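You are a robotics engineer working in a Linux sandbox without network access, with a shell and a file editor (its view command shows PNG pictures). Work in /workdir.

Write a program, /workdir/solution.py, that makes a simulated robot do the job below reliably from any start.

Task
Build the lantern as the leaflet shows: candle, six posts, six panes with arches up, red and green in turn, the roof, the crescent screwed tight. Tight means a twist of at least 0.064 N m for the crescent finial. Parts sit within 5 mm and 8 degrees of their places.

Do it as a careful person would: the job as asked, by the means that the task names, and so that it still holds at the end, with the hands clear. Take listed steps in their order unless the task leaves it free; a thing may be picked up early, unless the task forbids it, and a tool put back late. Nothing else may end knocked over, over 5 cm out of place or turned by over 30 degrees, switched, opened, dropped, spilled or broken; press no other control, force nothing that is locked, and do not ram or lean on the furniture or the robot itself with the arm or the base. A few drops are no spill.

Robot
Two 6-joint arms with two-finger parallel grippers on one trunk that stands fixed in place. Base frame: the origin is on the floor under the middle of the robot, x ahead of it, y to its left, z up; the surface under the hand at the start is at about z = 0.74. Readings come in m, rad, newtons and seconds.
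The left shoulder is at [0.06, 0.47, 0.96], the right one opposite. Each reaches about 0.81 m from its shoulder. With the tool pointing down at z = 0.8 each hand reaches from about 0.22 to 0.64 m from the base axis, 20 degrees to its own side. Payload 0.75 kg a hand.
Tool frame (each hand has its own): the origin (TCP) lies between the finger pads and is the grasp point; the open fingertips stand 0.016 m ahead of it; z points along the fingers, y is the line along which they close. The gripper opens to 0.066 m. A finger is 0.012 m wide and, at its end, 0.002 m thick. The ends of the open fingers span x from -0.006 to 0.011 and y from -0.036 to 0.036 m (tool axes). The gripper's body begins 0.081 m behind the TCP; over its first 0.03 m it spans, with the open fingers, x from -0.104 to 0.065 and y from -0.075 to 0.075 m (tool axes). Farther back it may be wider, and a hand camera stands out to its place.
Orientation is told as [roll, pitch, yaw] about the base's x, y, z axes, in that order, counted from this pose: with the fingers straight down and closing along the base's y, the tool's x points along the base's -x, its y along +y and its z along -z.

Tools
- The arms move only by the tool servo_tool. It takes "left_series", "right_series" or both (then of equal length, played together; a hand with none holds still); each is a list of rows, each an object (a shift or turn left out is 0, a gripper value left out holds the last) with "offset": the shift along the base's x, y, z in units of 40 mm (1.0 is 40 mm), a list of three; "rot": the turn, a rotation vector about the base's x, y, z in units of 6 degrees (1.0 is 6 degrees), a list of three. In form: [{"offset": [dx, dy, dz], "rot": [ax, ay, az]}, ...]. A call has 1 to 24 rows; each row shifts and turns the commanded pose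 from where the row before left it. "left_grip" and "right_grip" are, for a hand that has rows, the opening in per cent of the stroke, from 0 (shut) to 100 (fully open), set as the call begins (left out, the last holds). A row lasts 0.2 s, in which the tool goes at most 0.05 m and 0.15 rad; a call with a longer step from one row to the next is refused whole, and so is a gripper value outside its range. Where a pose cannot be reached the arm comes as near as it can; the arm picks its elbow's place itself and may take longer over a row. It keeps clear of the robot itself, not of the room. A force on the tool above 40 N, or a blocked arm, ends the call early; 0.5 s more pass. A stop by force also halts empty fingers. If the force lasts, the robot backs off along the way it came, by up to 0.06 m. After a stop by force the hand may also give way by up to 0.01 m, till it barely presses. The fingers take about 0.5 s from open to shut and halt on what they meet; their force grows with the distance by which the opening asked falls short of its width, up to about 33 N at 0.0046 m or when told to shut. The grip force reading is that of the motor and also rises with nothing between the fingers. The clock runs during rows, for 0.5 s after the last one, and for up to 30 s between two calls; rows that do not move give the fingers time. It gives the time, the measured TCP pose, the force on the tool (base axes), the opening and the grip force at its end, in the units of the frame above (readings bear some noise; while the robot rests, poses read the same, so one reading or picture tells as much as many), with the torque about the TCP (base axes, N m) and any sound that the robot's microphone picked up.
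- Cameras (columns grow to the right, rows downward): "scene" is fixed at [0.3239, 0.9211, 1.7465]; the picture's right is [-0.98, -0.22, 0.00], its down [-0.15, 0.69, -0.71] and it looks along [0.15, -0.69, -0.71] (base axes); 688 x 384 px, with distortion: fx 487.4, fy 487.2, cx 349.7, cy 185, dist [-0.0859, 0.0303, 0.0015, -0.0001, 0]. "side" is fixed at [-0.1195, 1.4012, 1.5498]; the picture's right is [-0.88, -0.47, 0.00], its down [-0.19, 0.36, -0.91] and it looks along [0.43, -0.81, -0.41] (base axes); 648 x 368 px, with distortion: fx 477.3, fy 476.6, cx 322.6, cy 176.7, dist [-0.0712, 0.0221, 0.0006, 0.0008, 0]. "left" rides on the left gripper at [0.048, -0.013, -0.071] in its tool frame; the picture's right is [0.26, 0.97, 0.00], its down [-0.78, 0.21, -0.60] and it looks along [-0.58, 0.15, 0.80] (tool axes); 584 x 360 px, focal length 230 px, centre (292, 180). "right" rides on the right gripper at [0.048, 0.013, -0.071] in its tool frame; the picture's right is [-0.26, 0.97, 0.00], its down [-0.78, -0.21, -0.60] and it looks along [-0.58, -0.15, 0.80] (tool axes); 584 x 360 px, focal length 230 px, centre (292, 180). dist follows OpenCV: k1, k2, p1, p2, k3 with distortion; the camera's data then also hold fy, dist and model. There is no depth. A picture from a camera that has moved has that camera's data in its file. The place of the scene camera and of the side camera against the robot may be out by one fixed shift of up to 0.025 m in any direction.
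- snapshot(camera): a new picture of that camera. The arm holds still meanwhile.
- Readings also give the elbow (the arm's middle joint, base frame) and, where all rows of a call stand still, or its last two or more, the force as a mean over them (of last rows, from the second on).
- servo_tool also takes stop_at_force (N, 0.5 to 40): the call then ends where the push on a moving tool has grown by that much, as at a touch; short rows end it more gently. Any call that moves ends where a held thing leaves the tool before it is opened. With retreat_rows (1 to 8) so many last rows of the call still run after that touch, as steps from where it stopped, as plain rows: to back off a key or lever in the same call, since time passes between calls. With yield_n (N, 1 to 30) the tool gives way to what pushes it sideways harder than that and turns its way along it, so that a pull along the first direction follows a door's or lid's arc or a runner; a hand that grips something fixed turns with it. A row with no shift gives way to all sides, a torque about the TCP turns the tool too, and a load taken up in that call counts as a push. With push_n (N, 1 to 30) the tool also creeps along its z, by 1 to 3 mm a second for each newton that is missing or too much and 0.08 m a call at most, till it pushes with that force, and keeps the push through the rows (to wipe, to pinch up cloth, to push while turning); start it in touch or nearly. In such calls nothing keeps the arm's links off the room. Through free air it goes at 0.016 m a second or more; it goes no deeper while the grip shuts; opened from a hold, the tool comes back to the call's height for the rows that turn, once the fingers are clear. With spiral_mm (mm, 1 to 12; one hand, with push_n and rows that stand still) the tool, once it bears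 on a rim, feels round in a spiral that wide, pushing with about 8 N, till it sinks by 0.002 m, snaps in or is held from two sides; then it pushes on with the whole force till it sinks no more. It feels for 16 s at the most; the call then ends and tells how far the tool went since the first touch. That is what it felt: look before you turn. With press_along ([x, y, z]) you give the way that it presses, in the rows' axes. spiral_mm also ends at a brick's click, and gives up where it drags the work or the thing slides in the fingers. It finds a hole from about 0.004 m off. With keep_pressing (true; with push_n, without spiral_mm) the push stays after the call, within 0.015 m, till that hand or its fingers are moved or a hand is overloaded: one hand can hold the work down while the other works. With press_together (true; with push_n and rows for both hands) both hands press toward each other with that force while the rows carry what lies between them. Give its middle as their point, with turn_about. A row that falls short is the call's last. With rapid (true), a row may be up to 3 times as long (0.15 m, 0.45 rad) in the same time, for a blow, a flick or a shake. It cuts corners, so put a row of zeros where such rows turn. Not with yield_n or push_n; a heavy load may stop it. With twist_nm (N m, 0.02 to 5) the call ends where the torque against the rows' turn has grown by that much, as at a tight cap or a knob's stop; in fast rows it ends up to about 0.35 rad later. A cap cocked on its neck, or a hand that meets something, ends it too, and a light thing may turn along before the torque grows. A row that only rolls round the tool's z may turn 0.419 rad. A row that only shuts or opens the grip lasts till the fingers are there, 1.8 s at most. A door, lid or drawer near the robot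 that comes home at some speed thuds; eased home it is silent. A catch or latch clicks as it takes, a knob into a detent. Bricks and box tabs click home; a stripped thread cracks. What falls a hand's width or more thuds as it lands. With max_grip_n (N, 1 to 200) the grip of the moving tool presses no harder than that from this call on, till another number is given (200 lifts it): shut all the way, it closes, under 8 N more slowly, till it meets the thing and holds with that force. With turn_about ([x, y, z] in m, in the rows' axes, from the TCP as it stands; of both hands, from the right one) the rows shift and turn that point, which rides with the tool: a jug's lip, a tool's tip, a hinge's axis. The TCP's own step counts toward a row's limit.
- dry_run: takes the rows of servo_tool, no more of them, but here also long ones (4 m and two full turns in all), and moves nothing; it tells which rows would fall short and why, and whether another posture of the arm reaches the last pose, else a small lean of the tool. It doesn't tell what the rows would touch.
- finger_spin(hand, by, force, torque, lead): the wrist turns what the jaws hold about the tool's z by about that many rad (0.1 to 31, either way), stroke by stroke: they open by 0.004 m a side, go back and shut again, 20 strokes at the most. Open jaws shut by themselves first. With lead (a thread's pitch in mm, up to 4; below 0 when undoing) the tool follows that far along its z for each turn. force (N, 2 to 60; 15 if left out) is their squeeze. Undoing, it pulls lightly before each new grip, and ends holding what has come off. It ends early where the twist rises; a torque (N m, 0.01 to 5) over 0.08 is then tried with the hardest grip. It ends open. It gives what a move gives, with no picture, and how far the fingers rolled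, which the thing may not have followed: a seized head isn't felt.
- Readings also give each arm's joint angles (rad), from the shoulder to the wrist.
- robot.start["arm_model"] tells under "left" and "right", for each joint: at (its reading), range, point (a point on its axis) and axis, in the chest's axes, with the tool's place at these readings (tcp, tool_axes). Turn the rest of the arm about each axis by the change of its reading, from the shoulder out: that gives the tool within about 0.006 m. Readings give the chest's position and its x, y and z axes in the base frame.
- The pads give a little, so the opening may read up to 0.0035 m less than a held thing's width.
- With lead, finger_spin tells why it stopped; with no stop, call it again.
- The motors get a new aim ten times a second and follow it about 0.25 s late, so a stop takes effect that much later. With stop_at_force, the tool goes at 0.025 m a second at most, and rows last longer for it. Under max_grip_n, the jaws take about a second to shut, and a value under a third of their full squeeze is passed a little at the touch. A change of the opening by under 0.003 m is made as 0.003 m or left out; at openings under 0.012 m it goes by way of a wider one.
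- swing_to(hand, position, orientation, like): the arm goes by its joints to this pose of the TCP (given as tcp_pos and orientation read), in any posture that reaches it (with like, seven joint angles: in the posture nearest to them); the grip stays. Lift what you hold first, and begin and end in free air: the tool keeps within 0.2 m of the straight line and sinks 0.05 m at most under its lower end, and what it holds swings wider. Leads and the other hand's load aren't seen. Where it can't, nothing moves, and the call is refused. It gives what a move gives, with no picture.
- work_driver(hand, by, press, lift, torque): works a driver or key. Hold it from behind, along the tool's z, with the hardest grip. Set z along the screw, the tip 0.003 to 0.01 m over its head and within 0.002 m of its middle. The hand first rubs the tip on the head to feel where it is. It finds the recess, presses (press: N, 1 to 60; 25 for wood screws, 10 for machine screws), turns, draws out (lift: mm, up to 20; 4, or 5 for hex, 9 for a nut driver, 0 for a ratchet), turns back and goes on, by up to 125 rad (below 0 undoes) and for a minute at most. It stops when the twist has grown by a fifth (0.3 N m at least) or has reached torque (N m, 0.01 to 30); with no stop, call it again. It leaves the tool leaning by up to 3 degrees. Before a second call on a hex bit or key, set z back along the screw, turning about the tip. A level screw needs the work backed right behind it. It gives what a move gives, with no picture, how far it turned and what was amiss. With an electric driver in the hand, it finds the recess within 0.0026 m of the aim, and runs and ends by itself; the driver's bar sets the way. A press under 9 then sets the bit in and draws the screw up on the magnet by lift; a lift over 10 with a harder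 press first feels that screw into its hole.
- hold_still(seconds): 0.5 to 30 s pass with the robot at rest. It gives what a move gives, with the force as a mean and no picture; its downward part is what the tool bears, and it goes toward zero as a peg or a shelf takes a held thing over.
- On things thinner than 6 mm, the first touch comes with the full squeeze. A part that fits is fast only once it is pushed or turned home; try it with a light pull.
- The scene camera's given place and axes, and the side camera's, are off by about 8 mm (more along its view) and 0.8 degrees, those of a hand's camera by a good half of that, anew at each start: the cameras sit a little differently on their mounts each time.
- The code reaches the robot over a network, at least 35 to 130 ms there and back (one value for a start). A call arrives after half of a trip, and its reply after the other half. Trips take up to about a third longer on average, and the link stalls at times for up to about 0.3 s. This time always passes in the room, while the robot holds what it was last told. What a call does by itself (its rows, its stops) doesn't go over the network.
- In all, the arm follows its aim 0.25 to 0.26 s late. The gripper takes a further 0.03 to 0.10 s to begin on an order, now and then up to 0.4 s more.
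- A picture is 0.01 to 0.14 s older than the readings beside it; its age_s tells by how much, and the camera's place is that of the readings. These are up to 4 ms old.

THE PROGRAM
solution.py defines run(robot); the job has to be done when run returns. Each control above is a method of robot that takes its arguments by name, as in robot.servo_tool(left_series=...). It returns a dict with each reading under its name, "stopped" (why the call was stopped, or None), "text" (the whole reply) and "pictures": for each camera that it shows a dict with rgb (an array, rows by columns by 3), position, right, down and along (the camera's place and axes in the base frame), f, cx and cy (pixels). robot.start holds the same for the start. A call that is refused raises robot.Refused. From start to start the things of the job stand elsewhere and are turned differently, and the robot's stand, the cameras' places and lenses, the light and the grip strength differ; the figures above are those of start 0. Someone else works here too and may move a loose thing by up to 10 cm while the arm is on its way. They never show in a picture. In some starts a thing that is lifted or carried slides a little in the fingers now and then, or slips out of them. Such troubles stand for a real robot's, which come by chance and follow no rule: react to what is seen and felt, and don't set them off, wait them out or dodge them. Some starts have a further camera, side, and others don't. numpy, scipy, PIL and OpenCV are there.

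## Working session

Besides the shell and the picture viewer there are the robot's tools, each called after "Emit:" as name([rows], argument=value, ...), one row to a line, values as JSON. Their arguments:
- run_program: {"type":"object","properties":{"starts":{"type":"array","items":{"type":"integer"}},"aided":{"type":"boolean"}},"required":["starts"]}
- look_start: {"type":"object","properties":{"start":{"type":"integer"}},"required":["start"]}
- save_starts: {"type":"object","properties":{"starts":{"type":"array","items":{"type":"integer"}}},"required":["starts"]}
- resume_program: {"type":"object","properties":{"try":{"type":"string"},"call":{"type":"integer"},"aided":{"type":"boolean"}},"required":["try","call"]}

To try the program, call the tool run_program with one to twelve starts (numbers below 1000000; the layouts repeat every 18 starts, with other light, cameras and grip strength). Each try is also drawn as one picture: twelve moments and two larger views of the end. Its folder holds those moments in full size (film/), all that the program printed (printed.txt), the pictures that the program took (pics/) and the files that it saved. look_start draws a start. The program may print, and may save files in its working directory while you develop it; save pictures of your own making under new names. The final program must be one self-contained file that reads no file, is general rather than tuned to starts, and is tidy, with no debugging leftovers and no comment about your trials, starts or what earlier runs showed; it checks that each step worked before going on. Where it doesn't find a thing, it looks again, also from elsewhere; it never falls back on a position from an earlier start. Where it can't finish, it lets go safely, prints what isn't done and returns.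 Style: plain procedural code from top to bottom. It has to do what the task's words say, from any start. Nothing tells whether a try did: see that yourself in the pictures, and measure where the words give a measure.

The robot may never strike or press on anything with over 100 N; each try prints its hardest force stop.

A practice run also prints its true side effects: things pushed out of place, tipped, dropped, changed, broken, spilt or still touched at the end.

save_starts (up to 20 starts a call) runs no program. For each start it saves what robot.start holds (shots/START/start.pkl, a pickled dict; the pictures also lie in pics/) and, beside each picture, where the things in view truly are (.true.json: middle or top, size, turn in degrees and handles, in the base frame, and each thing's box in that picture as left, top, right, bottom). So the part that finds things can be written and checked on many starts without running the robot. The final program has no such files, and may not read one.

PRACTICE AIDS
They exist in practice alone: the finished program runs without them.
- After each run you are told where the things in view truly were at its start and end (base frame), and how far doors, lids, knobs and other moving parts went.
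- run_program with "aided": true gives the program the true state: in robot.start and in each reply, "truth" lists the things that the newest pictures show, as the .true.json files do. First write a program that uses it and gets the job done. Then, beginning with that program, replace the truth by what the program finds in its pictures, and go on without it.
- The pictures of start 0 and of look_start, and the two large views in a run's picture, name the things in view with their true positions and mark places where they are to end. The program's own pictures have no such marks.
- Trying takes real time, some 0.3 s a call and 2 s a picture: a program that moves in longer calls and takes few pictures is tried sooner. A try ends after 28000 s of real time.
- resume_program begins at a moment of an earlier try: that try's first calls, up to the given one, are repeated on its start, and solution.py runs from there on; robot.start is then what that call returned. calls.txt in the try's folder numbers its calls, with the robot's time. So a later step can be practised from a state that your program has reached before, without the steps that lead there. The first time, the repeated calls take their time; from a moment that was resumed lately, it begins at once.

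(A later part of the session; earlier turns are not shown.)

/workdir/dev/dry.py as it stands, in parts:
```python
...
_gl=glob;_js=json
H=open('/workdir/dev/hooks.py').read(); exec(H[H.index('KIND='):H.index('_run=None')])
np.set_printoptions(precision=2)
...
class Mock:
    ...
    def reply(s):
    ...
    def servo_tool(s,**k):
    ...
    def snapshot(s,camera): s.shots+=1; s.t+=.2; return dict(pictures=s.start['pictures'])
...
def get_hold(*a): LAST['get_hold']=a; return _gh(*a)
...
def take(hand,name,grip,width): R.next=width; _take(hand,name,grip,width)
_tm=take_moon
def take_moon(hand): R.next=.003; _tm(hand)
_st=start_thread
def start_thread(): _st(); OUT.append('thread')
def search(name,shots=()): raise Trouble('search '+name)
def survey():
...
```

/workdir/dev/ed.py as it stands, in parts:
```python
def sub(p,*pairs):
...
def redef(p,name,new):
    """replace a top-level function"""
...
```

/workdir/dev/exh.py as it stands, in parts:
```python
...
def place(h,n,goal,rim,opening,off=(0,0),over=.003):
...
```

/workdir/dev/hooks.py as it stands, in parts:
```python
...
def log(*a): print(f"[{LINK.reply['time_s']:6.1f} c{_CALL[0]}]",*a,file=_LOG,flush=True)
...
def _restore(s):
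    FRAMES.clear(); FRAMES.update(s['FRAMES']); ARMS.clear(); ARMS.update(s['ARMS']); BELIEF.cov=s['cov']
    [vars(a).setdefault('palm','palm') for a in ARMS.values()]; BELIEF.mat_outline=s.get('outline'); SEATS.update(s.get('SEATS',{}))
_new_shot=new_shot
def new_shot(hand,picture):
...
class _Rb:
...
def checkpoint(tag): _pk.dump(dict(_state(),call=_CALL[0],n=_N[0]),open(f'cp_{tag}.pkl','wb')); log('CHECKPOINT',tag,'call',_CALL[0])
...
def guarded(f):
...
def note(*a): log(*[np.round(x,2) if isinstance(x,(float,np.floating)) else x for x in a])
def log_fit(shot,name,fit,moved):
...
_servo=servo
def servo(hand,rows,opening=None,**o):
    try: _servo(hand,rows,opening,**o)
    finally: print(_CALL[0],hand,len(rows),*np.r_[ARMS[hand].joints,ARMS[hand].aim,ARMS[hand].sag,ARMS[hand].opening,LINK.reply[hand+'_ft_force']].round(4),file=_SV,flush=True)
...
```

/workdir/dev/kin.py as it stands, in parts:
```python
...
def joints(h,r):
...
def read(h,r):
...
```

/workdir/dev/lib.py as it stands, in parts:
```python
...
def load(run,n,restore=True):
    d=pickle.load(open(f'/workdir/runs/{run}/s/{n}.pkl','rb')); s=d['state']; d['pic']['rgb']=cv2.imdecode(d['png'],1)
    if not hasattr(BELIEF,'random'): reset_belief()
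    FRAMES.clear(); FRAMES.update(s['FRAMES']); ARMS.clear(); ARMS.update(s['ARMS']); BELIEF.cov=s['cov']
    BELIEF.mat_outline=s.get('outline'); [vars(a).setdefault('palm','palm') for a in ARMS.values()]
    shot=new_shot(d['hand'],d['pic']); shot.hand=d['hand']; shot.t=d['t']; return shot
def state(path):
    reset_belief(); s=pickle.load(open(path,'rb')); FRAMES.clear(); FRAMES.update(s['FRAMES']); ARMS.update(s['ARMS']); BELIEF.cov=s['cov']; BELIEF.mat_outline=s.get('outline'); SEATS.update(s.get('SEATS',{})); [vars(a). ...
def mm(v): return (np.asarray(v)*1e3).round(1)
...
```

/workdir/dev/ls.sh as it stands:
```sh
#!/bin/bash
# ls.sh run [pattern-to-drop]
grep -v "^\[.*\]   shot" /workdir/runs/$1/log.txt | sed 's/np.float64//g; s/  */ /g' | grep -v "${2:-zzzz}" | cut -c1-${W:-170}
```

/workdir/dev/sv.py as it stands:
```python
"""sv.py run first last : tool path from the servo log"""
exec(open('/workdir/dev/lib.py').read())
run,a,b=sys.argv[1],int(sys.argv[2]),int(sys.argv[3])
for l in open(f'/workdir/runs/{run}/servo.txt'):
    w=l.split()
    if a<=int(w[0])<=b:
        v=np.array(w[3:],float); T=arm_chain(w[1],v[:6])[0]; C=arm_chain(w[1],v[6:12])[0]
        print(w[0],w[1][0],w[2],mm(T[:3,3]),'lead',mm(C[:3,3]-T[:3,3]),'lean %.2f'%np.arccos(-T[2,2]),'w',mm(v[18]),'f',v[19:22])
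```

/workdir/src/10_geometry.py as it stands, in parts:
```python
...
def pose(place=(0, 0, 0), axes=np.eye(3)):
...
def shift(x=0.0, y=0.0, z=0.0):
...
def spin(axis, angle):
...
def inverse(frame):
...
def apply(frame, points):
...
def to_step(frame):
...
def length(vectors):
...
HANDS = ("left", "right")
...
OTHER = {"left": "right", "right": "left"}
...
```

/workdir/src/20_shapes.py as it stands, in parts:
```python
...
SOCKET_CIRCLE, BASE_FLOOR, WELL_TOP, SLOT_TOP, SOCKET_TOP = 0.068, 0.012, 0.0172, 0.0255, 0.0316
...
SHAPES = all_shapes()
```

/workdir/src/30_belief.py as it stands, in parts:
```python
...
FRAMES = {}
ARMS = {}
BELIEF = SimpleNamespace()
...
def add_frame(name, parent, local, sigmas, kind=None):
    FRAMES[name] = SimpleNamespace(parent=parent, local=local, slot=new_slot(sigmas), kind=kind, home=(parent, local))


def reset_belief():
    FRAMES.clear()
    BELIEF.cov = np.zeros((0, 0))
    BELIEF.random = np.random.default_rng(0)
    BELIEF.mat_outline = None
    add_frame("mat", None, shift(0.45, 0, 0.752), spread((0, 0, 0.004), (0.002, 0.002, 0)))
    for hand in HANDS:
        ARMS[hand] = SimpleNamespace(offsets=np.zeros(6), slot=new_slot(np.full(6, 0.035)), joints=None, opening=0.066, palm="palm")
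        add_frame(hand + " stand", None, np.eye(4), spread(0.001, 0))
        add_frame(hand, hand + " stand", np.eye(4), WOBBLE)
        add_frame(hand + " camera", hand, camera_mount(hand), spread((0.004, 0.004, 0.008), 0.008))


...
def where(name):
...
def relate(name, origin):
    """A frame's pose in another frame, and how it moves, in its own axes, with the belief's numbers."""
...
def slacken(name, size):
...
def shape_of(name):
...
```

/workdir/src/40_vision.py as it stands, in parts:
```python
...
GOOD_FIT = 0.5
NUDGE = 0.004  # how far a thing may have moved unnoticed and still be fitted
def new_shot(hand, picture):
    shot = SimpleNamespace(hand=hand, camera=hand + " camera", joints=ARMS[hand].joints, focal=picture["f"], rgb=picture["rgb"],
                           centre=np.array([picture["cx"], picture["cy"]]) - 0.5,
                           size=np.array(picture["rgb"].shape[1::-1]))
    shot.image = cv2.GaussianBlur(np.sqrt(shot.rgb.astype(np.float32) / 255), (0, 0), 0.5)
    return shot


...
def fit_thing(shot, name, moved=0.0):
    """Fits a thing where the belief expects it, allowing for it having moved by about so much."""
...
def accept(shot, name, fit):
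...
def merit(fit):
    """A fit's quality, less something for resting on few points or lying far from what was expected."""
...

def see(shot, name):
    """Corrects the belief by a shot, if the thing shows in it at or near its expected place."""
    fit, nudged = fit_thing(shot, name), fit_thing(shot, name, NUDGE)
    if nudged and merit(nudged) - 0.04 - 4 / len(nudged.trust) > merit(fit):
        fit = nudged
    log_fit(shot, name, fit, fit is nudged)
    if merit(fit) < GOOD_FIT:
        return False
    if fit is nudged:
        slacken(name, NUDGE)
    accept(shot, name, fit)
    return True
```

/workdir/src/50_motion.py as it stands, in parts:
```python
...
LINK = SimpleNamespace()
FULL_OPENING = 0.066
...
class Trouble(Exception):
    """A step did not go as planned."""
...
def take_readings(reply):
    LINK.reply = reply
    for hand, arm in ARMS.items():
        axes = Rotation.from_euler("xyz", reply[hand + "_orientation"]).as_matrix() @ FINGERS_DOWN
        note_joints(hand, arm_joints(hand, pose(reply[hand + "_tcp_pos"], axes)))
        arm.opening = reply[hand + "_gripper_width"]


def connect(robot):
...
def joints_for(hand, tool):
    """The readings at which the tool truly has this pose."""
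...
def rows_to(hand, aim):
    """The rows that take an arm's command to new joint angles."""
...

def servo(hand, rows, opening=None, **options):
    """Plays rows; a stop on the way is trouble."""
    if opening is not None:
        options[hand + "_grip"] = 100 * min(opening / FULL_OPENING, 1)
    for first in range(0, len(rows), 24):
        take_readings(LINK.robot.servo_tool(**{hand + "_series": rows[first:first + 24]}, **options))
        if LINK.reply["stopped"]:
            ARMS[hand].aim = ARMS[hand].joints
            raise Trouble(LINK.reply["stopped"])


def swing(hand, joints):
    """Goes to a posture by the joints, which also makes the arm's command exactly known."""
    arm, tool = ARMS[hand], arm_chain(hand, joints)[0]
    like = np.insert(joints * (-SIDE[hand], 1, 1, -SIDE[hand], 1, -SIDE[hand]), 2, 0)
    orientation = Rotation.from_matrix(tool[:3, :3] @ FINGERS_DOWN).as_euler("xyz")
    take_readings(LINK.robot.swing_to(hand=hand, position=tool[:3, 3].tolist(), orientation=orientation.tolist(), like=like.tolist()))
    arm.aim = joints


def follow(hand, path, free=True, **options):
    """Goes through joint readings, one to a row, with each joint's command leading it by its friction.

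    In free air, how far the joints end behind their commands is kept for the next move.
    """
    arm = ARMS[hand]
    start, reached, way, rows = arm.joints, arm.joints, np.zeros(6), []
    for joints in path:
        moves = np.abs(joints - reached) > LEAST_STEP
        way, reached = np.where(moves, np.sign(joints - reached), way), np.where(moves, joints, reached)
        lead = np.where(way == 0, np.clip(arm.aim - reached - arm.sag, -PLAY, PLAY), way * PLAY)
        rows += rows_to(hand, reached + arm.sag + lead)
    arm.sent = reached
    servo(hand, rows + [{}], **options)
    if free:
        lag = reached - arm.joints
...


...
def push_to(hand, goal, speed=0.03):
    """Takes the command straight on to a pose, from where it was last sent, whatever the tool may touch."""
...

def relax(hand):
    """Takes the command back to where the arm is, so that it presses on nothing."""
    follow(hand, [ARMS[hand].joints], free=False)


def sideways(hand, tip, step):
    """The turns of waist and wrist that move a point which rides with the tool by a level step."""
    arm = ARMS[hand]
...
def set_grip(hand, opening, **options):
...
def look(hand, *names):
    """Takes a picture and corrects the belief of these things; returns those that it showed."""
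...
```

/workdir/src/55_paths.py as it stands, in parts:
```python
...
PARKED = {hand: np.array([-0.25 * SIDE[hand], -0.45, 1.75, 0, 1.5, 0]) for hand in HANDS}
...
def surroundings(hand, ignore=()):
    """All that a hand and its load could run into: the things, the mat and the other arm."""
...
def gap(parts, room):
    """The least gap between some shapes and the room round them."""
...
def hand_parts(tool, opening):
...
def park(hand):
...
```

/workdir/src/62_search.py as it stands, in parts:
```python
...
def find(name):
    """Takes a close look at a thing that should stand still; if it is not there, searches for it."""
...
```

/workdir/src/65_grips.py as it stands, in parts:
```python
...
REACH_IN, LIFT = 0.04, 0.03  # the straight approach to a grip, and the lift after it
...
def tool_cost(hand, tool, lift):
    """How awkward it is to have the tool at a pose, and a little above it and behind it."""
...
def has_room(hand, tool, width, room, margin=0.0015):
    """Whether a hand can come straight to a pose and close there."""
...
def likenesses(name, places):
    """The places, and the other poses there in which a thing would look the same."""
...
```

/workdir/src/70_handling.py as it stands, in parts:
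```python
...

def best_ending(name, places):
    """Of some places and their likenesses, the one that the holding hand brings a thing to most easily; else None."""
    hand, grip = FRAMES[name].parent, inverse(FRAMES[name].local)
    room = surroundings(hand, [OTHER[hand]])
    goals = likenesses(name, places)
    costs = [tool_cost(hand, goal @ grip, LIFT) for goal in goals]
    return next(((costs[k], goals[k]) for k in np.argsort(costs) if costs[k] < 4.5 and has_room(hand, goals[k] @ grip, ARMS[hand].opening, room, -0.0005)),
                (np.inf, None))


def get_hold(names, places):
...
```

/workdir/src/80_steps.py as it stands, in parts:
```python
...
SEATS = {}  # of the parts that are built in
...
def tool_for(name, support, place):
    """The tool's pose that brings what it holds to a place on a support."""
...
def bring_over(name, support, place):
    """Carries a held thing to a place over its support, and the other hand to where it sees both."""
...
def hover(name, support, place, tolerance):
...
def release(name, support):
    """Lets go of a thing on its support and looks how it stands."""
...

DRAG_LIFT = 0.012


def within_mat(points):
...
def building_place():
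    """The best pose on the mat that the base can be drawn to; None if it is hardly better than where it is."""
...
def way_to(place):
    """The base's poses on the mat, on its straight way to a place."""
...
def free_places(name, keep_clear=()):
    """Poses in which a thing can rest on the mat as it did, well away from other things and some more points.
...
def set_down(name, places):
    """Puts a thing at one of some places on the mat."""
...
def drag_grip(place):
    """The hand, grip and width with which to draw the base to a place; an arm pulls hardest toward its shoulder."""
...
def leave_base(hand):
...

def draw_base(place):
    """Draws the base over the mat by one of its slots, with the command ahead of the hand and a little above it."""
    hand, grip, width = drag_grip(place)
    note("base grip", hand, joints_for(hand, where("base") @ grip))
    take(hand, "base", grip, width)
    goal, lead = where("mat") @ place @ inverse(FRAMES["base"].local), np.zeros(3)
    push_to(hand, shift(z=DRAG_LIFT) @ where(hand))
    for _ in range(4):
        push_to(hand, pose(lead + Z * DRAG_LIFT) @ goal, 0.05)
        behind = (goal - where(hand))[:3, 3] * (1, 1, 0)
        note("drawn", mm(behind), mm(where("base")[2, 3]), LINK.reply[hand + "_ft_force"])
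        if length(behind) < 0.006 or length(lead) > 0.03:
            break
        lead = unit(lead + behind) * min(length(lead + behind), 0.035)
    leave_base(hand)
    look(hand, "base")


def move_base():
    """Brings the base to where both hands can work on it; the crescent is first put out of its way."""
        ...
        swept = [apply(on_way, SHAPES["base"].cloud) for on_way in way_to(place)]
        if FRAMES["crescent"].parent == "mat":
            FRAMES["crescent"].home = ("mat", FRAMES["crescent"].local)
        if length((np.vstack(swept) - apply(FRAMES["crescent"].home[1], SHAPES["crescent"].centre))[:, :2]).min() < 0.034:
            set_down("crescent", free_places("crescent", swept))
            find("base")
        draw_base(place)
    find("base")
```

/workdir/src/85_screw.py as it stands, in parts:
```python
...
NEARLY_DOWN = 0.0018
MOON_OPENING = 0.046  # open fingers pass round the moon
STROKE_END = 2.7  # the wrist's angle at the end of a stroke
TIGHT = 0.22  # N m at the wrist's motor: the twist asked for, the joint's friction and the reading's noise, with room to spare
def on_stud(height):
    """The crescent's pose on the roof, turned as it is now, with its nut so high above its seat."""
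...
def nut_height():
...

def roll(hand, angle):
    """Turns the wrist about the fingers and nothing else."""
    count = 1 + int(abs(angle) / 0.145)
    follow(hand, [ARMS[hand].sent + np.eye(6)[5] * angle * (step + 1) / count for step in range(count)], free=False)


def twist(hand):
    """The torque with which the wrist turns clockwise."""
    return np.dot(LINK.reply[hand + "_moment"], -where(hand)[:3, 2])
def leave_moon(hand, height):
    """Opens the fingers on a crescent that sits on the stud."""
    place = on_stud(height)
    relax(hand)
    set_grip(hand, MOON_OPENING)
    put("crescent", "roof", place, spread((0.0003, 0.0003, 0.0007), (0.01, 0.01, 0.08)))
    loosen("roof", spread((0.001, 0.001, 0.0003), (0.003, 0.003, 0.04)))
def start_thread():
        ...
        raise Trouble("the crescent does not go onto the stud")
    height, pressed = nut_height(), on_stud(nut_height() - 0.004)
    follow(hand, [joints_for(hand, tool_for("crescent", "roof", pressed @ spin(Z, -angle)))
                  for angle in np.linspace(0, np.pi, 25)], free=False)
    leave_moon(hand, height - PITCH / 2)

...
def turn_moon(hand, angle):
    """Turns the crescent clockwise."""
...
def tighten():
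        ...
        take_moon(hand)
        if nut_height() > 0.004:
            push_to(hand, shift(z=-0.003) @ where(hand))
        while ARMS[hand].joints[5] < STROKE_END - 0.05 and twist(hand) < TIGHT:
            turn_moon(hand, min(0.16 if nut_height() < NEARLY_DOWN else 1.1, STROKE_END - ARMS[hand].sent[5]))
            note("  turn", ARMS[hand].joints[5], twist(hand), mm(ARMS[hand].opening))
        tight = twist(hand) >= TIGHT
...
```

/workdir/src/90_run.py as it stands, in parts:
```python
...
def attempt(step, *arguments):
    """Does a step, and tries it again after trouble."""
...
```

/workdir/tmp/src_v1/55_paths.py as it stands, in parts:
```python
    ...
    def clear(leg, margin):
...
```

```bash
cd /workdir; cat > /tmp/t.py <<'E'
exec(open('/workdir/dev/lib.py').read())
state('runs/033_start10/cp_candle.pkl'); place=building_place(); swept=[apply(w,SHAPES['base'].cloud) for w in way_to(place)]
FRAMES['crescent'].home=('mat',FRAMES['crescent'].local); places=free_places('crescent',swept); print([mm(p[:3,3]) for p in places[::6]])
shot=load('033_start10',43); see(shot,'crescent'); hand='left'; grip=inverse(FRAMES['crescent'].local); room=surroundings(hand,['right'])
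print(mm(to_step(grip)))
for g in likenesses('crescent',places)[:12]:
    t=g@grip; print(round(tool_cost(hand,t,LIFT),2),mm([gap([p],room) for p in hand_parts(t,.026)]),mm(gap(hand_parts(t,.038)[:1],room)))
print(best_ending('crescent',places)[0])
E
python3 /tmp/t.py
```

```text
[array([486. , 240. , 751.6]), array([507. , 240. , 751.6]), array([486. , 261. , 751.5])]
[  -1.2    0.    16.8 3127.7   -6.  -291.1]
0.07 [-1.2 30. ] -1.2
0.15 [-1.1 30. ] -1.1
0.03 [-1.2 25.5] -1.2
inf [-1.1  9.2] -1.2
0.07 [-1.1 29.5] -1.2
0.16 [-1.2 30. ] -1.2
0.15 [-1.1 30. ] -1.1
0.07 [-1.2 30. ] -1.2
inf [-1.1  9.2] -1.2
0.03 [-1.2 25.5] -1.2
0.16 [-1.2 30. ] -1.2
0.07 [-1.1 29.5] -1.2
inf
```

```bash
cd /workdir; awk '/CHECKPOINT survey/,/ c136\]/' runs/033_start3/log.txt | sed 's/  */ /g' | grep -v "endings" | cut -c1-90 | awk '{printf "%s;", $0} END{print ""}' | sed 's/\[ *[0-9.]* c/[/g; s/ shot//g' | cut -c1-3000; echo; grep -B14 -m1 "post does not sit" runs/033_start0/log.txt | sed 's/  */ /g' | cut -c1-120
```

```text
[28] CHECKPOINT survey call 28;[30] 15 left candle 0.67/96/s0.4;[30] pick candle right lean 0.59 [-0. -1.95 44.32] [ 0.97 0.77 1.41 0.72 0.71 -1.38;[33] 16 right candle X0.11/95/s1.1;[33] not seen before the grip: candle;[35] 17 left candle X0.02/96/s0.3;[37] 18 left candle X0.12/95/s0.7;[37] TROUBLE install the candle is not where it was;[40] 19 left candle X0.12/95/s0.8;[42] 20 left candle X0.00/96/s0.0;[43] 21 left candle X0.08/94/s3.0;[45] 22 left candle X0.14/92/s2.6;[51] detect candle 0.45;[57] detect candle 0.45;[63] detect candle 0.57;[69] detect candle 0.67;[71] 35 right candle X0.31/80/s1.0;[73] 36 right candle X0.34/86/s1.1;[79] detect candle 0.73;[81] 40 right candle 0.78/94/s1.1;[81] pick candle right lean 0.59 [ 0.98 -1.69 44.32] [ 0.77 0.79 1.37 0.71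 0.98 -1;[83] 41 right candle 0.61/94/s1.3;[87] at grip candle [ -1.2 1.44 0.49 -23.05 -1.2 5.41];[88] gripped 36.8 37.4;[90] 42 right candle X0.50/92/s2.3;[90] install candle right [ 0.89 0.83 1.25 -0.42 0.57 0.66];[92] 43 right base 0.79/234/s2.3;[92] 43 right candle 0.59/92/s2.4;[94] 44 left base 0.69/473/s2.2;[94] 44 left candle X0.52/70/s1.4;[96] 45 left base 0.68/525/s1.2;[96] 45 left candle 0.61/74/s2.5;[98] 46 right base 0.76/239/s1.8;[98] 46 right candle 0.61/92/s1.2;[99] 47 left base 0.68/513/s1.0;[99] 47 left candle 0.57/74/s2.1;[100] hover candle [-0.56 -0.18 10.76];[101] down [-1.09 0.55 5.3 ] [-4.2, -3.0, 9.1];[102] down [-0.53 0.62 4.86] [-13.2, -15.8, 7.1];[105] 48 right base 0.77/242/s1.3;[105] 48 right candle 0.59/92/s2.1;[106] 49 left base 0.67/512/s2.1;[106] 49 left candle 0.53/74/s2.3;[106] hover candle [-0.09 0.18 12.86];[107] down [-1.47 2.51 5.69] [1.2, 2.8, 6.3];[110] 50 right base 0.77/238/s1.2;[110] 50 right candle 0.62/92/s1.0;[111] 51 left base 0.68/509/s2.6;[111] 51 left candle 0.57/73/s1.9;[114] hover candle [ 1.08 0.1 11.59];[115] down [-1.61 2.26 5.45] [-8.4, -12.5, 3.8];[116] down [-2.05 2.64 5.28] [3.6, 4.5, 8.0];[119] 52 right base 0.76/247/s1.4;[119] 52 right candle 0.60/92/s1.3;[120] 53 left base 0.67/508/s1.5;[120] 53 left candle 0.56/74/s2.0;[123] hover candle [ 0.42 -0.42 10.32];[124] down [-0.86 1.4 5.13] [-6.2, -9.6, 3.5];[125] down [-1.1 1.43 5.13] [-7.7, -11.8, 3.3];[126] TROUBLE install the candle does not go into its seat;[129] install candle right [ 0.89 0.82 1.27 -0.45 0.54 0.7 ];[131] 54 right base 0.79/231/s1.3;[131] 54 right candle 0.59/92/s1.3;[132] 55 left base 0.67/520/s0.8;[132] 55 left candle 0.62/70/s2.6;[134] 56 right base 0.79/235/s2.3;[134] 56 right candle 0.59/92/s1.8;[135] 57 left base 0.68/512/s1.1;[135] 57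 left candle 0.60/71/s1.6;[136] hover candle [ 0.41 -0.11 16.54];

[ 341.3 c223] shot 80 right post 2 0.74/54/s1.9
[ 342.6 c225] shot 81 left base 0.79/403/s0.5
[ 342.6 c225] shot 81 left post 2 0.60/66/s0.7
[ 342.6 c226] shot 82 right base 0.71/346/s0.8
[ 342.6 c226] shot 82 right post 2 0.73/53/s2.9
[ 342.6 c226] hover post 2 [ 0.44 -0.17 26.39]
[ 344.4 c227] down [-1.61 1.61 8.91] [-4.7, 4.3, 2.6]
[ 345.6 c228] down [ 1.16 0.37 -0.13] [6.7, -5.5, 12.5]
[ 349.1 c232] shot 83 right base 0.71/350/s1.0
[ 349.1 c232] shot 83 right post 2 0.77/58/s1.6
[ 349.1 c233] shot 84 left base 0.78/465/s1.3
[ 349.1 c233] shot 84 left post 2 0.61/58/s1.0
[ 349.1 c233] TRUTH post 2 [0.43, 0.085] pos r68 z821 t0; pos r68 z821 t0; pos r68 z821 t0; pos r67 z821 t0; pos r68 z82
[ 349.1 c233] seat post 2 [-0.21 0.57 -4.5 5.74 -0.74 0.03]
[ 349.1 c233] TROUBLE install the post does not sit right
```

```bash
cd /workdir; cat > /tmp/e.py <<'E'
import sys; sys.path.insert(0,'/workdir/dev')
from ed import *
s=open('/workdir/src/50_motion.py').read()
a=s.index('def servo('); b=s.index('def swing('); c=s.index('def follow(')
s=s[:a]+s[b:c]+s[a:b]+s[c:]; open('/workdir/src/50_motion.py','w').write(s)
redef('50','servo','''
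def servo(hand, rows, opening=None, **options):
    """Plays rows; a stop on the way is trouble, and leaves the arm's command to be set anew."""
    arm = ARMS[hand]
    if opening is not None:
        options[hand + "_grip"] = 100 * min(opening / FULL_OPENING, 1)
    for first in range(0, len(rows), 24):
        take_readings(LINK.robot.servo_tool(**{hand + "_series": rows[first:first + 24]}, **options))
        if reason := LINK.reply["stopped"]:
            arm.aim = arm.sent = arm.joints
            with suppress(LINK.robot.Refused):
                swing(hand, arm.joints + arm.sag)
            raise Trouble(reason)
''')
redef('50','relax','''
def relax(hand):
    """Takes the command to where it holds the arm as it stands, pressing on nothing."""
    arm = ARMS[hand]
    arm.sent = arm.joints
    servo(hand, rows_to(hand, arm.joints + arm.sag) + [{}])
''')
redef('85','roll','''
def roll(hand, angle):
    """Turns the wrist about the fingers; the other joints keep their commands."""
    arm, count = ARMS[hand], 1 + int(abs(angle) / 0.145)
    step = np.eye(6)[5] * angle / count
    arm.sent = arm.sent + count * step
    servo(hand, [row for _ in range(count) for row in rows_to(hand, arm.aim + step)] + [{}])
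''')
sub('85','''    place = on_stud(height)
    relax(hand)
    set_grip(hand, MOON_OPENING)
''','''    place = on_stud(height)
    set_grip(hand, MOON_OPENING)
    relax(hand)
''',
'''    height, pressed = nut_height(), on_stud(nut_height() - 0.004)
    follow(hand, [joints_for(hand, tool_for("crescent", "roof", pressed @ spin(Z, -angle)))
                  for angle in np.linspace(0, np.pi, 25)], free=False)
''','''    height = nut_height()
    roll(hand, np.pi)
''',
'''        if nut_height() > 0.004:
            push_to(hand, shift(z=-0.003) @ where(hand))
''','''        relax(hand)
        push_to(hand, shift(z=-0.004) @ where(hand))
''',
'''            turn_moon(hand, min(0.16 if nut_height() < NEARLY_DOWN else 1.1, STROKE_END - ARMS[hand].sent[5]))
''','''            step = 0.05 if twist(hand) > TIGHT / 2 else 0.16 if nut_height() < NEARLY_DOWN else 1.1
            turn_moon(hand, min(step, STROKE_END - ARMS[hand].joints[5]))
''',
'''        take_moon(hand)
        back, before''','''        take_moon(hand)
        relax(hand)
        back, before''')
redef('40','see','''
def see(shot, name):
    """Corrects the belief by a shot, if the thing shows in it at or near its expected place.

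    A poorer view than one taken at the same time cannot claim that the thing has moved.
    """
    fit, nudged = fit_thing(shot, name), fit_thing(shot, name, NUDGE)
    time, points = FRAMES[name].sighting
    if nudged and (shot.time, len(nudged.trust)) > (time, 0.8 * points) and merit(nudged) - 0.04 - 4 / len(nudged.trust) > merit(fit):
        fit = nudged
    log_fit(shot, name, fit, fit is nudged)
    if merit(fit) < GOOD_FIT:
        return False
    if fit is nudged:
        slacken(name, NUDGE)
    accept(shot, name, fit)
    FRAMES[name].sighting = max((time, points), (shot.time, len(fit.trust)))
    return True
''')
sub('40','''    shot = SimpleNamespace(hand=hand, camera=hand + " camera", joints=ARMS[hand].joints, focal=picture["f"], rgb=picture["rgb"],
                           centre=np.array([picture["cx"], picture["cy"]]) - 0.5,
''','''    shot = SimpleNamespace(hand=hand, camera=hand + " camera", joints=ARMS[hand].joints, time=BELIEF.moves, rgb=picture["rgb"],
                           focal=picture["f"], centre=np.array([picture["cx"], picture["cy"]]) - 0.5,
''')
sub('30','kind=kind, home=(parent, local))','kind=kind, home=(parent, local), sighting=(0, 0))','    BELIEF.mat_outline = None\n','    BELIEF.mat_outline, BELIEF.moves = None, 0\n')
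sub('50','''    LINK.reply = reply
''','''    LINK.reply = reply
    BELIEF.moves += 1
''')
redef('70','best_ending','''
def best_ending(name, places):
    """Of some places and their likenesses, the one that the holding hand brings a thing to most easily, with its cost."""
    hand, grip = FRAMES[name].parent, inverse(FRAMES[name].local)
    room = surroundings(hand, [OTHER[hand]])
    goals = likenesses(name, places)
    costs = [tool_cost(hand, goal @ grip, LIFT) for goal in goals]
    return next(((costs[k] + extra, goals[k]) for margin, extra in ((-0.0005, 0), (-0.003, 2)) for k in np.argsort(costs)
                 if costs[k] < 4.5 and has_room(hand, goals[k] @ grip, ARMS[hand].opening, room, margin)), (np.inf, None))
''')
redef('80','draw_base','''
def draw_base(place):
    """Draws the base over the mat by one of its slots, with the command ahead of the hand by as much as that lags."""
    hand, grip, width = drag_grip(place)
    note("base grip", hand, joints_for(hand, where("base") @ grip))
    stages = way_to(place)[1::2] + [place]
    take(hand, "base", grip, width)
    relax(hand)
    lead = np.zeros(3)
    for stage in stages:
        goal = shift(z=0.002) @ where("mat") @ stage @ inverse(FRAMES["base"].local)
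        push_to(hand, pose(lead) @ goal, 0.05)
        lead = np.clip(lead + (goal - where(hand))[:3, 3], (-0.035, -0.035, -0.02), (0.035, 0.035, 0.008))
        note("drawn", mm((goal - where(hand))[:3, 3]), mm(lead), LINK.reply[hand + "_ft_force"])
    leave_base(hand)
    look(hand, "base")
''')
sub('80','DRAG_LIFT = 0.012\n\n','','''        if FRAMES["crescent"].parent == "mat":
            FRAMES["crescent"].home = ("mat", FRAMES["crescent"].local)
        if length((np.vstack(swept) - apply(FRAMES["crescent"].home[1], SHAPES["crescent"].centre))[:, :2]).min() < 0.034:
            set_down("crescent", free_places("crescent", swept))
            find("base")
''','''        if FRAMES["crescent"].parent not in HANDS and lies_among("crescent", swept):
            find("crescent")
            FRAMES["crescent"].home = ("mat", FRAMES["crescent"].local)
        if FRAMES["crescent"].parent in HANDS or lies_among("crescent", swept):
            set_down("crescent", free_places("crescent", swept))
            find("base")
''','def move_base():','''def lies_among(name, clouds):
    """Whether a thing lies among some points on the mat, or may do so because its place is not known."""
    shape = shape_of(name)
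    return (FRAMES[name].parent != "mat"
            or length((np.vstack(clouds) - apply(FRAMES[name].local, shape.centre))[:, :2]).min() < shape.radius + 0.004)


def move_base():''')
sub('/workdir/dev/lib.py',"    shot=new_shot(d['hand']","    [vars(f).__setitem__('sighting',(0,0)) for f in FRAMES.values()]; BELIEF.moves=1\n    shot=new_shot(d['hand']","SEATS.update(s.get('SEATS',{}));","SEATS.update(s.get('SEATS',{})); [vars(f).__setitem__('sighting',(0,0)) for f in FRAMES.values()];")
sub('/workdir/dev/hooks.py',"    [vars(a).setdefault","    [vars(f).__setitem__('sighting',(0,0)) for f in FRAMES.values()]; [vars(a).setdefault")
E
python3 /tmp/e.py; cat > dev/e16.py <<'E'
def run(robot):
    connect(_Rb(robot)); SEATS.clear()
    for hand in HANDS: swing(hand,PARKED[hand])
    survey(); seat=shift(z=BASE_FLOOR); name,goal=get_hold(['candle'],[where('base')@seat]); hand=FRAMES[name].parent; goal=inverse(where('base'))@goal
    bring_over(name,'base',shift(z=.025)@goal); hover(name,'base',shift(z=.011)@goal,.0005)
    def rec(t):
        LINK.robot.snapshot(camera=OTHER[hand]); L=LINK.robot.truth; c=[x for x in L if 'candle' in x['name']][0]; b=[x for x in L if 'base' in x['name']][0]
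        log(t,mm(to_step(inverse(goal)@relate(name,'base')[0]))[:5],LINK.reply[hand+'_ft_force'],'true',mm(np.array(c['centre'])-b['centre']+(0,0,-.029)),c['tilt'])
    rec('hover')
    for z in (.002,-.002,-.006,-.012,-.02):
        push_to(hand,tool_for(name,'base',shift(z=z)@goal)); rec(f'z {z}')
    for r in (.004,.008):
        for a in np.arange(4)*np.pi/2:
            push_to(hand,tool_for(name,'base',shift(r*np.cos(a),r*np.sin(a),-.008)@goal)); rec(f'  r {r} a {a:.1f}')
    push_to(hand,tool_for(name,'base',shift(z=-.008)@goal)); rec('centre')
    release(name,'base'); rec('released'); checkpoint('candle')
    attempt(move_base); rec('moved')
    hand='left'; park(hand)
    try: follow(hand,[ARMS[hand].joints+(0,.2*k/10,0,0,0,0) for k in range(1,11)],stop_at_force=.5)
    except Trouble as e: log('stop',e,mm(ARMS[hand].aim-ARMS[hand].joints))
    park(hand); log(mm(ARMS[hand].aim-ARMS[hand].joints))
run=guarded(run)
E
python3 dev/build.py hooks e16; timeout 300 python3 dev/dry.py 10
```

```text
10 cpu 65 sim 642 shots 160 | caL0.4 e1.2 | [0.503, 0.595, 0.03] crL0.0 | poL0.2 e1.1 poL0.2 e1.2 poL0.0 e1.2 poL0.0 e1.3 poL0.0 e1.6 poL0.0 e1.6 | paL0.4 e1.6 paR1.0 > e1.8 paR0.4 e1.0 paR0.4 e1.3 paR0.2 e1.2 paR0.2 e1.2 | roL0.2 e1.4 | crL0.0 thread | |
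```

Emit:
run_program(starts=[23,29], aided=true)

```text
start 23: the program ran to its end; ended at 263 s after 168 calls; force stops 0; side effects: none; picture: runs/034_start23/film.png
truly, at the start (base frame, m): lantern base middle [0.528, 0.005, 0.768], turned -177.0 degrees; battery candle middle [0.381, 0.125, 0.785], turned 152.0 degrees; brass post middle [0.345, 0.34, 0.817], turned -90.0 degrees; red pane middle [0.378, -0.148, 0.816], turned -90.0 degrees; brass post middle [0.345, 0.28, 0.817], turned -90.0 degrees; green pane middle [0.453, -0.148, 0.816], turned -90.0 degrees; brass post middle [0.345, 0.22, 0.817], turned -90.0 degrees; red pane middle [0.528, -0.147, 0.816], turned -90.0 degrees; brass post middle [0.405, 0.34, 0.817], turned -90.0 degrees; green pane middle [0.378, -0.233, 0.816], turned -90.0 degrees; brass post middle [0.405, 0.28, 0.817], turned -90.0 degrees; red pane middle [0.453, -0.233, 0.816], turned -90.0 degrees; brass post middle [0.405, 0.22, 0.817], turned -90.0 degrees; green pane middle [0.528, -0.232, 0.816], turned -90.0 degrees; lantern roof middle [0.547, 0.25, 0.796], turned 97.0 degrees; crescent finial middle [0.351, -0.035, 0.761], turned 48.0 degrees
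truly, at the end (base frame, m): lantern base middle [0.382, 0.088, 0.768], turned 177.0 degrees; battery candle middle [0.384, 0.084, 0.8], turned 32.0 degrees; brass post middle [0.344, 0.341, 0.817], turned -90.0 degrees; red pane middle [0.377, -0.147, 0.816], turned -90.0 degrees; brass post middle [0.344, 0.281, 0.817], turned -90.0 degrees; green pane middle [0.452, -0.147, 0.816], turned -90.0 degrees; brass post middle [0.344, 0.221, 0.817], turned -90.0 degrees; red pane middle [0.527, -0.147, 0.816], turned -90.0 degrees; brass post middle [0.404, 0.341, 0.817], turned -90.0 degrees; green pane middle [0.377, -0.232, 0.816], turned -90.0 degrees; brass post middle [0.404, 0.281, 0.817], turned -90.0 degrees; red pane middle [0.452, -0.232, 0.816], turned -90.0 degrees; brass post middle [0.404, 0.221, 0.817], turned -90.0 degrees; green pane middle [0.527, -0.232, 0.816], turned -90.0 degrees; lantern roof middle [0.545, 0.251, 0.796], turned 97.0 degrees; crescent finial middle [0.352, -0.323, 0.761], turned 108.0 degrees

start 29: the program ran to its end; ended at 77 s after 40 calls; force stops 0; side effects: none; picture: runs/034_start29/film.png
truly, at the start (base frame, m): lantern base middle [0.591, 0.056, 0.768], turned -2.0 degrees; battery candle middle [0.376, 0.158, 0.785], turned 103.0 degrees; brass post middle [0.395, 0.39, 0.817], turned -90.0 degrees; red pane middle [0.428, -0.098, 0.816], turned -90.0 degrees; brass post middle [0.395, 0.33, 0.817], turned -90.0 degrees; green pane middle [0.503, -0.098, 0.816], turned -90.0 degrees; brass post middle [0.395, 0.27, 0.817], turned -90.0 degrees; red pane middle [0.578, -0.097, 0.816], turned -90.0 degrees; brass post middle [0.455, 0.39, 0.817], turned -90.0 degrees; green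 pane middle [0.428, -0.183, 0.816], turned -90.0 degrees; brass post middle [0.455, 0.33, 0.817], turned -90.0 degrees; red pane middle [0.503, -0.183, 0.816], turned -90.0 degrees; brass post middle [0.455, 0.27, 0.817], turned -90.0 degrees; green pane middle [0.578, -0.182, 0.816], turned -90.0 degrees; lantern roof middle [0.61, 0.286, 0.796], turned 119.0 degrees; crescent finial middle [0.423, -0.004, 0.761], turned 86.0 degrees
truly, at the end (base frame, m): lantern base middle [0.591, 0.056, 0.768], turned -2.0 degrees; battery candle middle [0.424, 0.177, 0.771], turned 108.0 degrees; brass post middle [0.395, 0.39, 0.817], turned -90.0 degrees; red pane middle [0.428, -0.098, 0.816], turned -90.0 degrees; brass post middle [0.395, 0.33, 0.817], turned -90.0 degrees; green pane middle [0.503, -0.098, 0.816], turned -90.0 degrees; brass post middle [0.395, 0.27, 0.817], turned -90.0 degrees; red pane middle [0.578, -0.097, 0.816], turned -90.0 degrees; brass post middle [0.455, 0.39, 0.817], turned -90.0 degrees; green pane middle [0.428, -0.183, 0.816], turned -90.0 degrees; brass post middle [0.455, 0.33, 0.817], turned -90.0 degrees; red pane middle [0.503, -0.183, 0.816], turned -90.0 degrees; brass post middle [0.455, 0.27, 0.817], turned -90.0 degrees; green pane middle [0.578, -0.182, 0.816], turned -90.0 degrees; lantern roof middle [0.61, 0.286, 0.796], turned 119.0 degrees; crescent finial middle [0.423, -0.004, 0.761], turned 86.0 degrees
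FAILED <run_path>.Trouble: stopped in row 6 (left hand): the held thing left the tool; the commanded pose is now the measured one
```

```bash
cd /workdir; W=130 bash dev/ls.sh 034_start23 "detect\|endings" | head -60; W=130 bash dev/ls.sh 034_start29 "detect\|endings" | head -12; python3 dev/sv.py 034_start29 33 41
```

```text
[ 65.2 c30] pick candle left lean 0.59 [-0.98 -1.69 44.32] [-1.03 0.85 1.27 0.56 1.41 -2.33]
[ 77.4 c37] at grip candle [ 0.74 0.08 1.78 -3.06 -0.15 4.33]
[ 78.6 c38] gripped 36.6 37.4
[ 98.4 c52] hover [ 0.28 -0.26 10.04 2.31 0.42] [1.7, -1.6, 2.5] true [ 0. 0. 13.] 1
[ 100.0 c54] z 0.002 [-0.2 -0.07 1.52 0.72 3.61] [-12.7, 10.1, 4.0] true [1. 0. 5.] 1
[ 101.4 c56] z -0.002 [0.06 0.67 1.55 2.17 1.95] [-19.6, 18.1, 6.5] true [1. 0. 5.] 1
[ 102.7 c58] z -0.006 [ 0.75 1.45 1.23 9.26 -1.6 ] [2.0, -2.4, 12.7] true [ 1. -1. 5.] 1
[ 104.1 c60] z -0.012 [ 2.18 4.46 2.75 14.86 -6.44] [-16.8, 13.9, 13.5] true [ 3. -4. 7.] 6
[ 105.5 c62] z -0.02 [ 2.91 4.78 -3.3 21.42 -8.6 ] [-1.4, 0.4, 14.0] true [ 2. -4. 2.] 8
[ 107.1 c64] r 0.004 a 0.0 [ 1.06 5.14 0.86 9.03 -1.53] [-9.0, 6.7, -1.7] true [ 4. -2. 7.] 9
[ 108.4 c66] r 0.004 a 1.6 [ 0.2 0.1 -0.24 12.19 -1.75] [13.6, -14.9, -1.2] true [0. 1. 5.] 9
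[ 109.6 c68] r 0.004 a 3.1 [ 0. 0.13 -0.06 13.25 0.78] [-1.6, 4.4, 8.0] true [0. 0. 5.] 9
[ 110.8 c70] r 0.004 a 4.7 [ 2.57 3.62 -2.74 0.92 2.16] [-12.9, 13.2, 6.6] true [ 2. -4. 3.] 10
[ 112.2 c72] r 0.008 a 0.0 [ 2.85 4.37 -2.87 -2.8 -1.83] [-21.0, 16.8, 7.6] true [ 3. -4. 3.] 10
[ 113.6 c74] r 0.008 a 1.6 [-1.77 -1.96 0.92 14.34 -7.37] [12.6, -13.0, -0.5] true [-1. 4. 7.] 1
[ 115.0 c76] r 0.008 a 3.1 [-2.44 -1.98 1.06 15.99 0.5 ] [-5.9, 9.8, 7.2] true [-1. 4. 7.] 2
[ 116.4 c78] r 0.008 a 4.7 [ 3.53 6.36 -3.18 4.59 1.54] [-16.7, 18.8, 7.8] true [ 4. -6. 3.] 12
[ 117.8 c80] centre [ 2.96 3.65 -3.59 14.26 -3.92] [17.2, -17.3, -3.5] true [ 2. -3. 3.] 10
[ 122.3 c86] released [ -0.26 -2. -0.13 -132.93 78.72] [12.7, -12.6, -4.1] true [ 2. -3. 3.] 10
[ 122.3 c86] CHECKPOINT candle call 86
[ 125.7 c88] base at [(0.666), (0.67)]
[ 125.7 c88] building place [390. 90. 752.02] [(0.503), (0.65)]
[ 132.2 c91] pick crescent right lean 0.09 [0. 8.43 8.38] [0.98 0.83 1.24 0.06 1.07 1.64]
[ 155.7 c99] at grip crescent [ 0.19 -0.64 1.59 -1.53 0.33 0.79]
[ 156.7 c100] gripped 25.8 26.4
[ 179.2 c112] base grip left [-0.86 1.07 0.79 -0.02 0.92 0.11]
[ 185.0 c117] at grip base [ 0.78 -0. 0.42 0.82 0.28 -4.01]
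[ 186.1 c118] gripped 9.3 9.3
[ 189.0 c120] drawn [-10.98 -4.17 1.69] [-10.98 -4.17 1.69] [22.2, -17.4, -6.8]
[ 190.8 c121] drawn [-5.63 -3.7 -3.34] [-16.6 -7.87 -1.65] [21.0, -10.7, -7.2]
[ 192.5 c122] drawn [-4.94 2.42 -7.08] [-21.55 -5.45 -8.73] [22.7, -10.4, -4.4]
[ 192.5 c123] STOPPED servo_tool stopped in row 5 (left hand): the held thing left the tool; the commanded pose is now the measure
[ 195.3 c124] TROUBLE move_base stopped in row 5 (left hand): the held thing left the tool; the commanded pose is now the measured
[ 226.4 c144] base at [(0.579), (0.639)]
[ 226.4 c144] building place [390. 90. 753.25] [(0.503), (0.65)]
[ 226.4 c144] base grip left [-0.89 0.82 1.24 0.05 1.12 1.2 ]
[ 233.4 c148] at grip base [-0.36 0.69 -0.28 0.45 1.28 -1.64]
[ 234.5 c149] gripped 9.3 9.3
[ 236.8 c151] drawn [-4.25 1.99 1.79] [-4.25 1.99 1.79] [17.9, -18.1, -9.3]
[ 238.0 c152] drawn [ 1.07 -2.18 0.83] [-3.18 -0.19 2.62] [16.2, -17.2, -10.8]
[ 239.2 c153] drawn [-0.61 -0.68 -0.32] [-3.79 -0.87 2.31] [18.0, -16.7, -10.2]
[ 240.5 c154] drawn [-1.61 0.69 -1.6 ] [-5.4 -0.18 0.71] [16.8, -15.1, -9.9]
[ 241.8 c155] drawn [-1.8 1.66 -2.37] [-7.2 1.48 -1.66] [16.5, -14.9, -8.0]
[ 242.8 c156] drawn [-0.42 0.75 -2.39] [-7.61 2.24 -4.05] [19.4, -16.4, -5.3]
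[ 254.2 c163] base at [(0.505), (0.648)]
[ 254.2 c164] moved [ -0.27 -1.99 -0.12 -133.16 78.4 ] [-3.5, 11.9, 1.6] true [ 2. -4. 3.] 10
[ 259.6 c166] STOPPED servo_tool stopped in row 1 (left hand): the force on the tool changed by as much as was asked; the commande
[ 261.6 c167] stop stopped in row 1 (left hand): the force on the tool changed by as much as was asked; the commanded pose now lie
[ 262.9 c168] [ 4.35 2.46 -3.43 -5.87 -0.65 6.56]
[ 61.9 c30] pick candle left lean 0.78 [-3.89 -6.74 39.54] [-1.03 0.95 1.18 0.57 1.63 0.64]
[ 69.9 c35] at grip candle [-1.61 -0.29 0.9 3.54 3.3 1.84]
[ 71.3 c36] gripped 36.6 37.4
[ 72.9 c39] STOPPED servo_tool stopped in row 6 (left hand): the held thing left the tool; the commanded pose is now the measured 
[ 76.5 c40] Traceback (most recent call last):
 File "solution.py", line 2248, in g
 try: f(robot)
 ~^^^^^^^
 File "solution.py", line 2279, in run
 bring_over(name,'base',shift(z=.025)@goal); hover(name,'base',shift(z=.011)@goal,.0005)
 ~~~~~~~~~~^^^^^^^^^^^^^^^^^^^^^^^^^^^^^^^^
 File "solution.py", line 1717, in bring_over
33 l 2 [371.6 131.7 809. ] lead [ 4.4 -2.9 21.4] lean 0.82 w 49.0 f [  8.6 -17.   -5.1]
34 l 4 [377.5 150.8 791.4] lead [ 4.7 -3.2 20. ] lean 0.82 w 49.0 f [  7.5 -14.8  -7.1]
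35 l 2 [377.6 151.1 790.9] lead [ 4.9 -3.3 19.6] lean 0.82 w 49.0 f [  8.  -14.9  -5.6]
36 l 1 [377.9 151.3 791.2] lead [ 4.5 -3.5 19.3] lean 0.82 w 36.6 f [ 3.9 -7.2  0.1]
37 l 5 [377.3 152.5 818.6] lead [ 3.8 -2.8 22.3] lean 0.82 w 36.6 f [  7.5 -12.8  -5.8]
40 l 44 [381.9 149.  872. ] lead [ 1.7 -1.7 13.3] lean 0.75 w 0.0 f [ 2.4 -4.6 -0.6]
```

```bash
cd /workdir; ls; ls src dev; wc -l src/*; ls runs | tail -20
```

```text
dev
pics
runs
shots
solution.py
src
start0
tmp
dev:
__pycache__
build.py
dry.py
dryall.sh
e1.py
e10.py
e11.py
e12.py
e13.py
e14.py
e15.py
e16.py
e2.py
e3.py
e4.py
e5.py
e6.py
e7.py
e8.py
e9.py
ed.py
ex.py
exh.py
full.py
hooks.py
kin.py
lenses.pkl
lib.py
ls.sh
panes.py
plot.py
replay.py
setd.py
shape.py
shapefit.py
sheet.py
show.py
sj.py
sv.py
sw.py
t1.py
t10.py
t11.py
t12.py
t13.py
t14.py
t15.py
t16.py
t17.py
t18.py
t19.py
t2.py
t20.py
t21.py
t22.py
t23.py
t24.py
t25.py
t26.py
t27.py
t28.py
t29.py
t3.py
t30.py
t31.py
t32.py
t33.py
t34.py
t35.py
t36.py
t37.py
t38.py
t4.py
t5.py
t6.py
t7.py
t8.py
tail.py
tw.py
vis.py
why.py
zoom.py

src:
10_geometry.py
20_shapes.py
30_belief.py
40_vision.py
50_motion.py
55_paths.py
60_views.py
62_search.py
65_grips.py
70_handling.py
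80_steps.py
85_screw.py
90_run.py
   128 src/10_geometry.py
   303 src/20_shapes.py
   172 src/30_belief.py
   217 src/40_vision.py
   170 src/50_motion.py
   139 src/55_paths.py
    70 src/60_views.py
   230 src/62_search.py
   127 src/65_grips.py
   114 src/70_handling.py
   270 src/80_steps.py
   177 src/85_screw.py
    71 src/90_run.py
  2188 total
024_start17
024_start3
025_start2
025_start5
025_start7
026_start2
027_start2
028_start2
029_start2
030_start2
031_start2
032_start2
033_start0
033_start10
033_start11
033_start17
033_start3
033_start5
034_start23
034_start29
```

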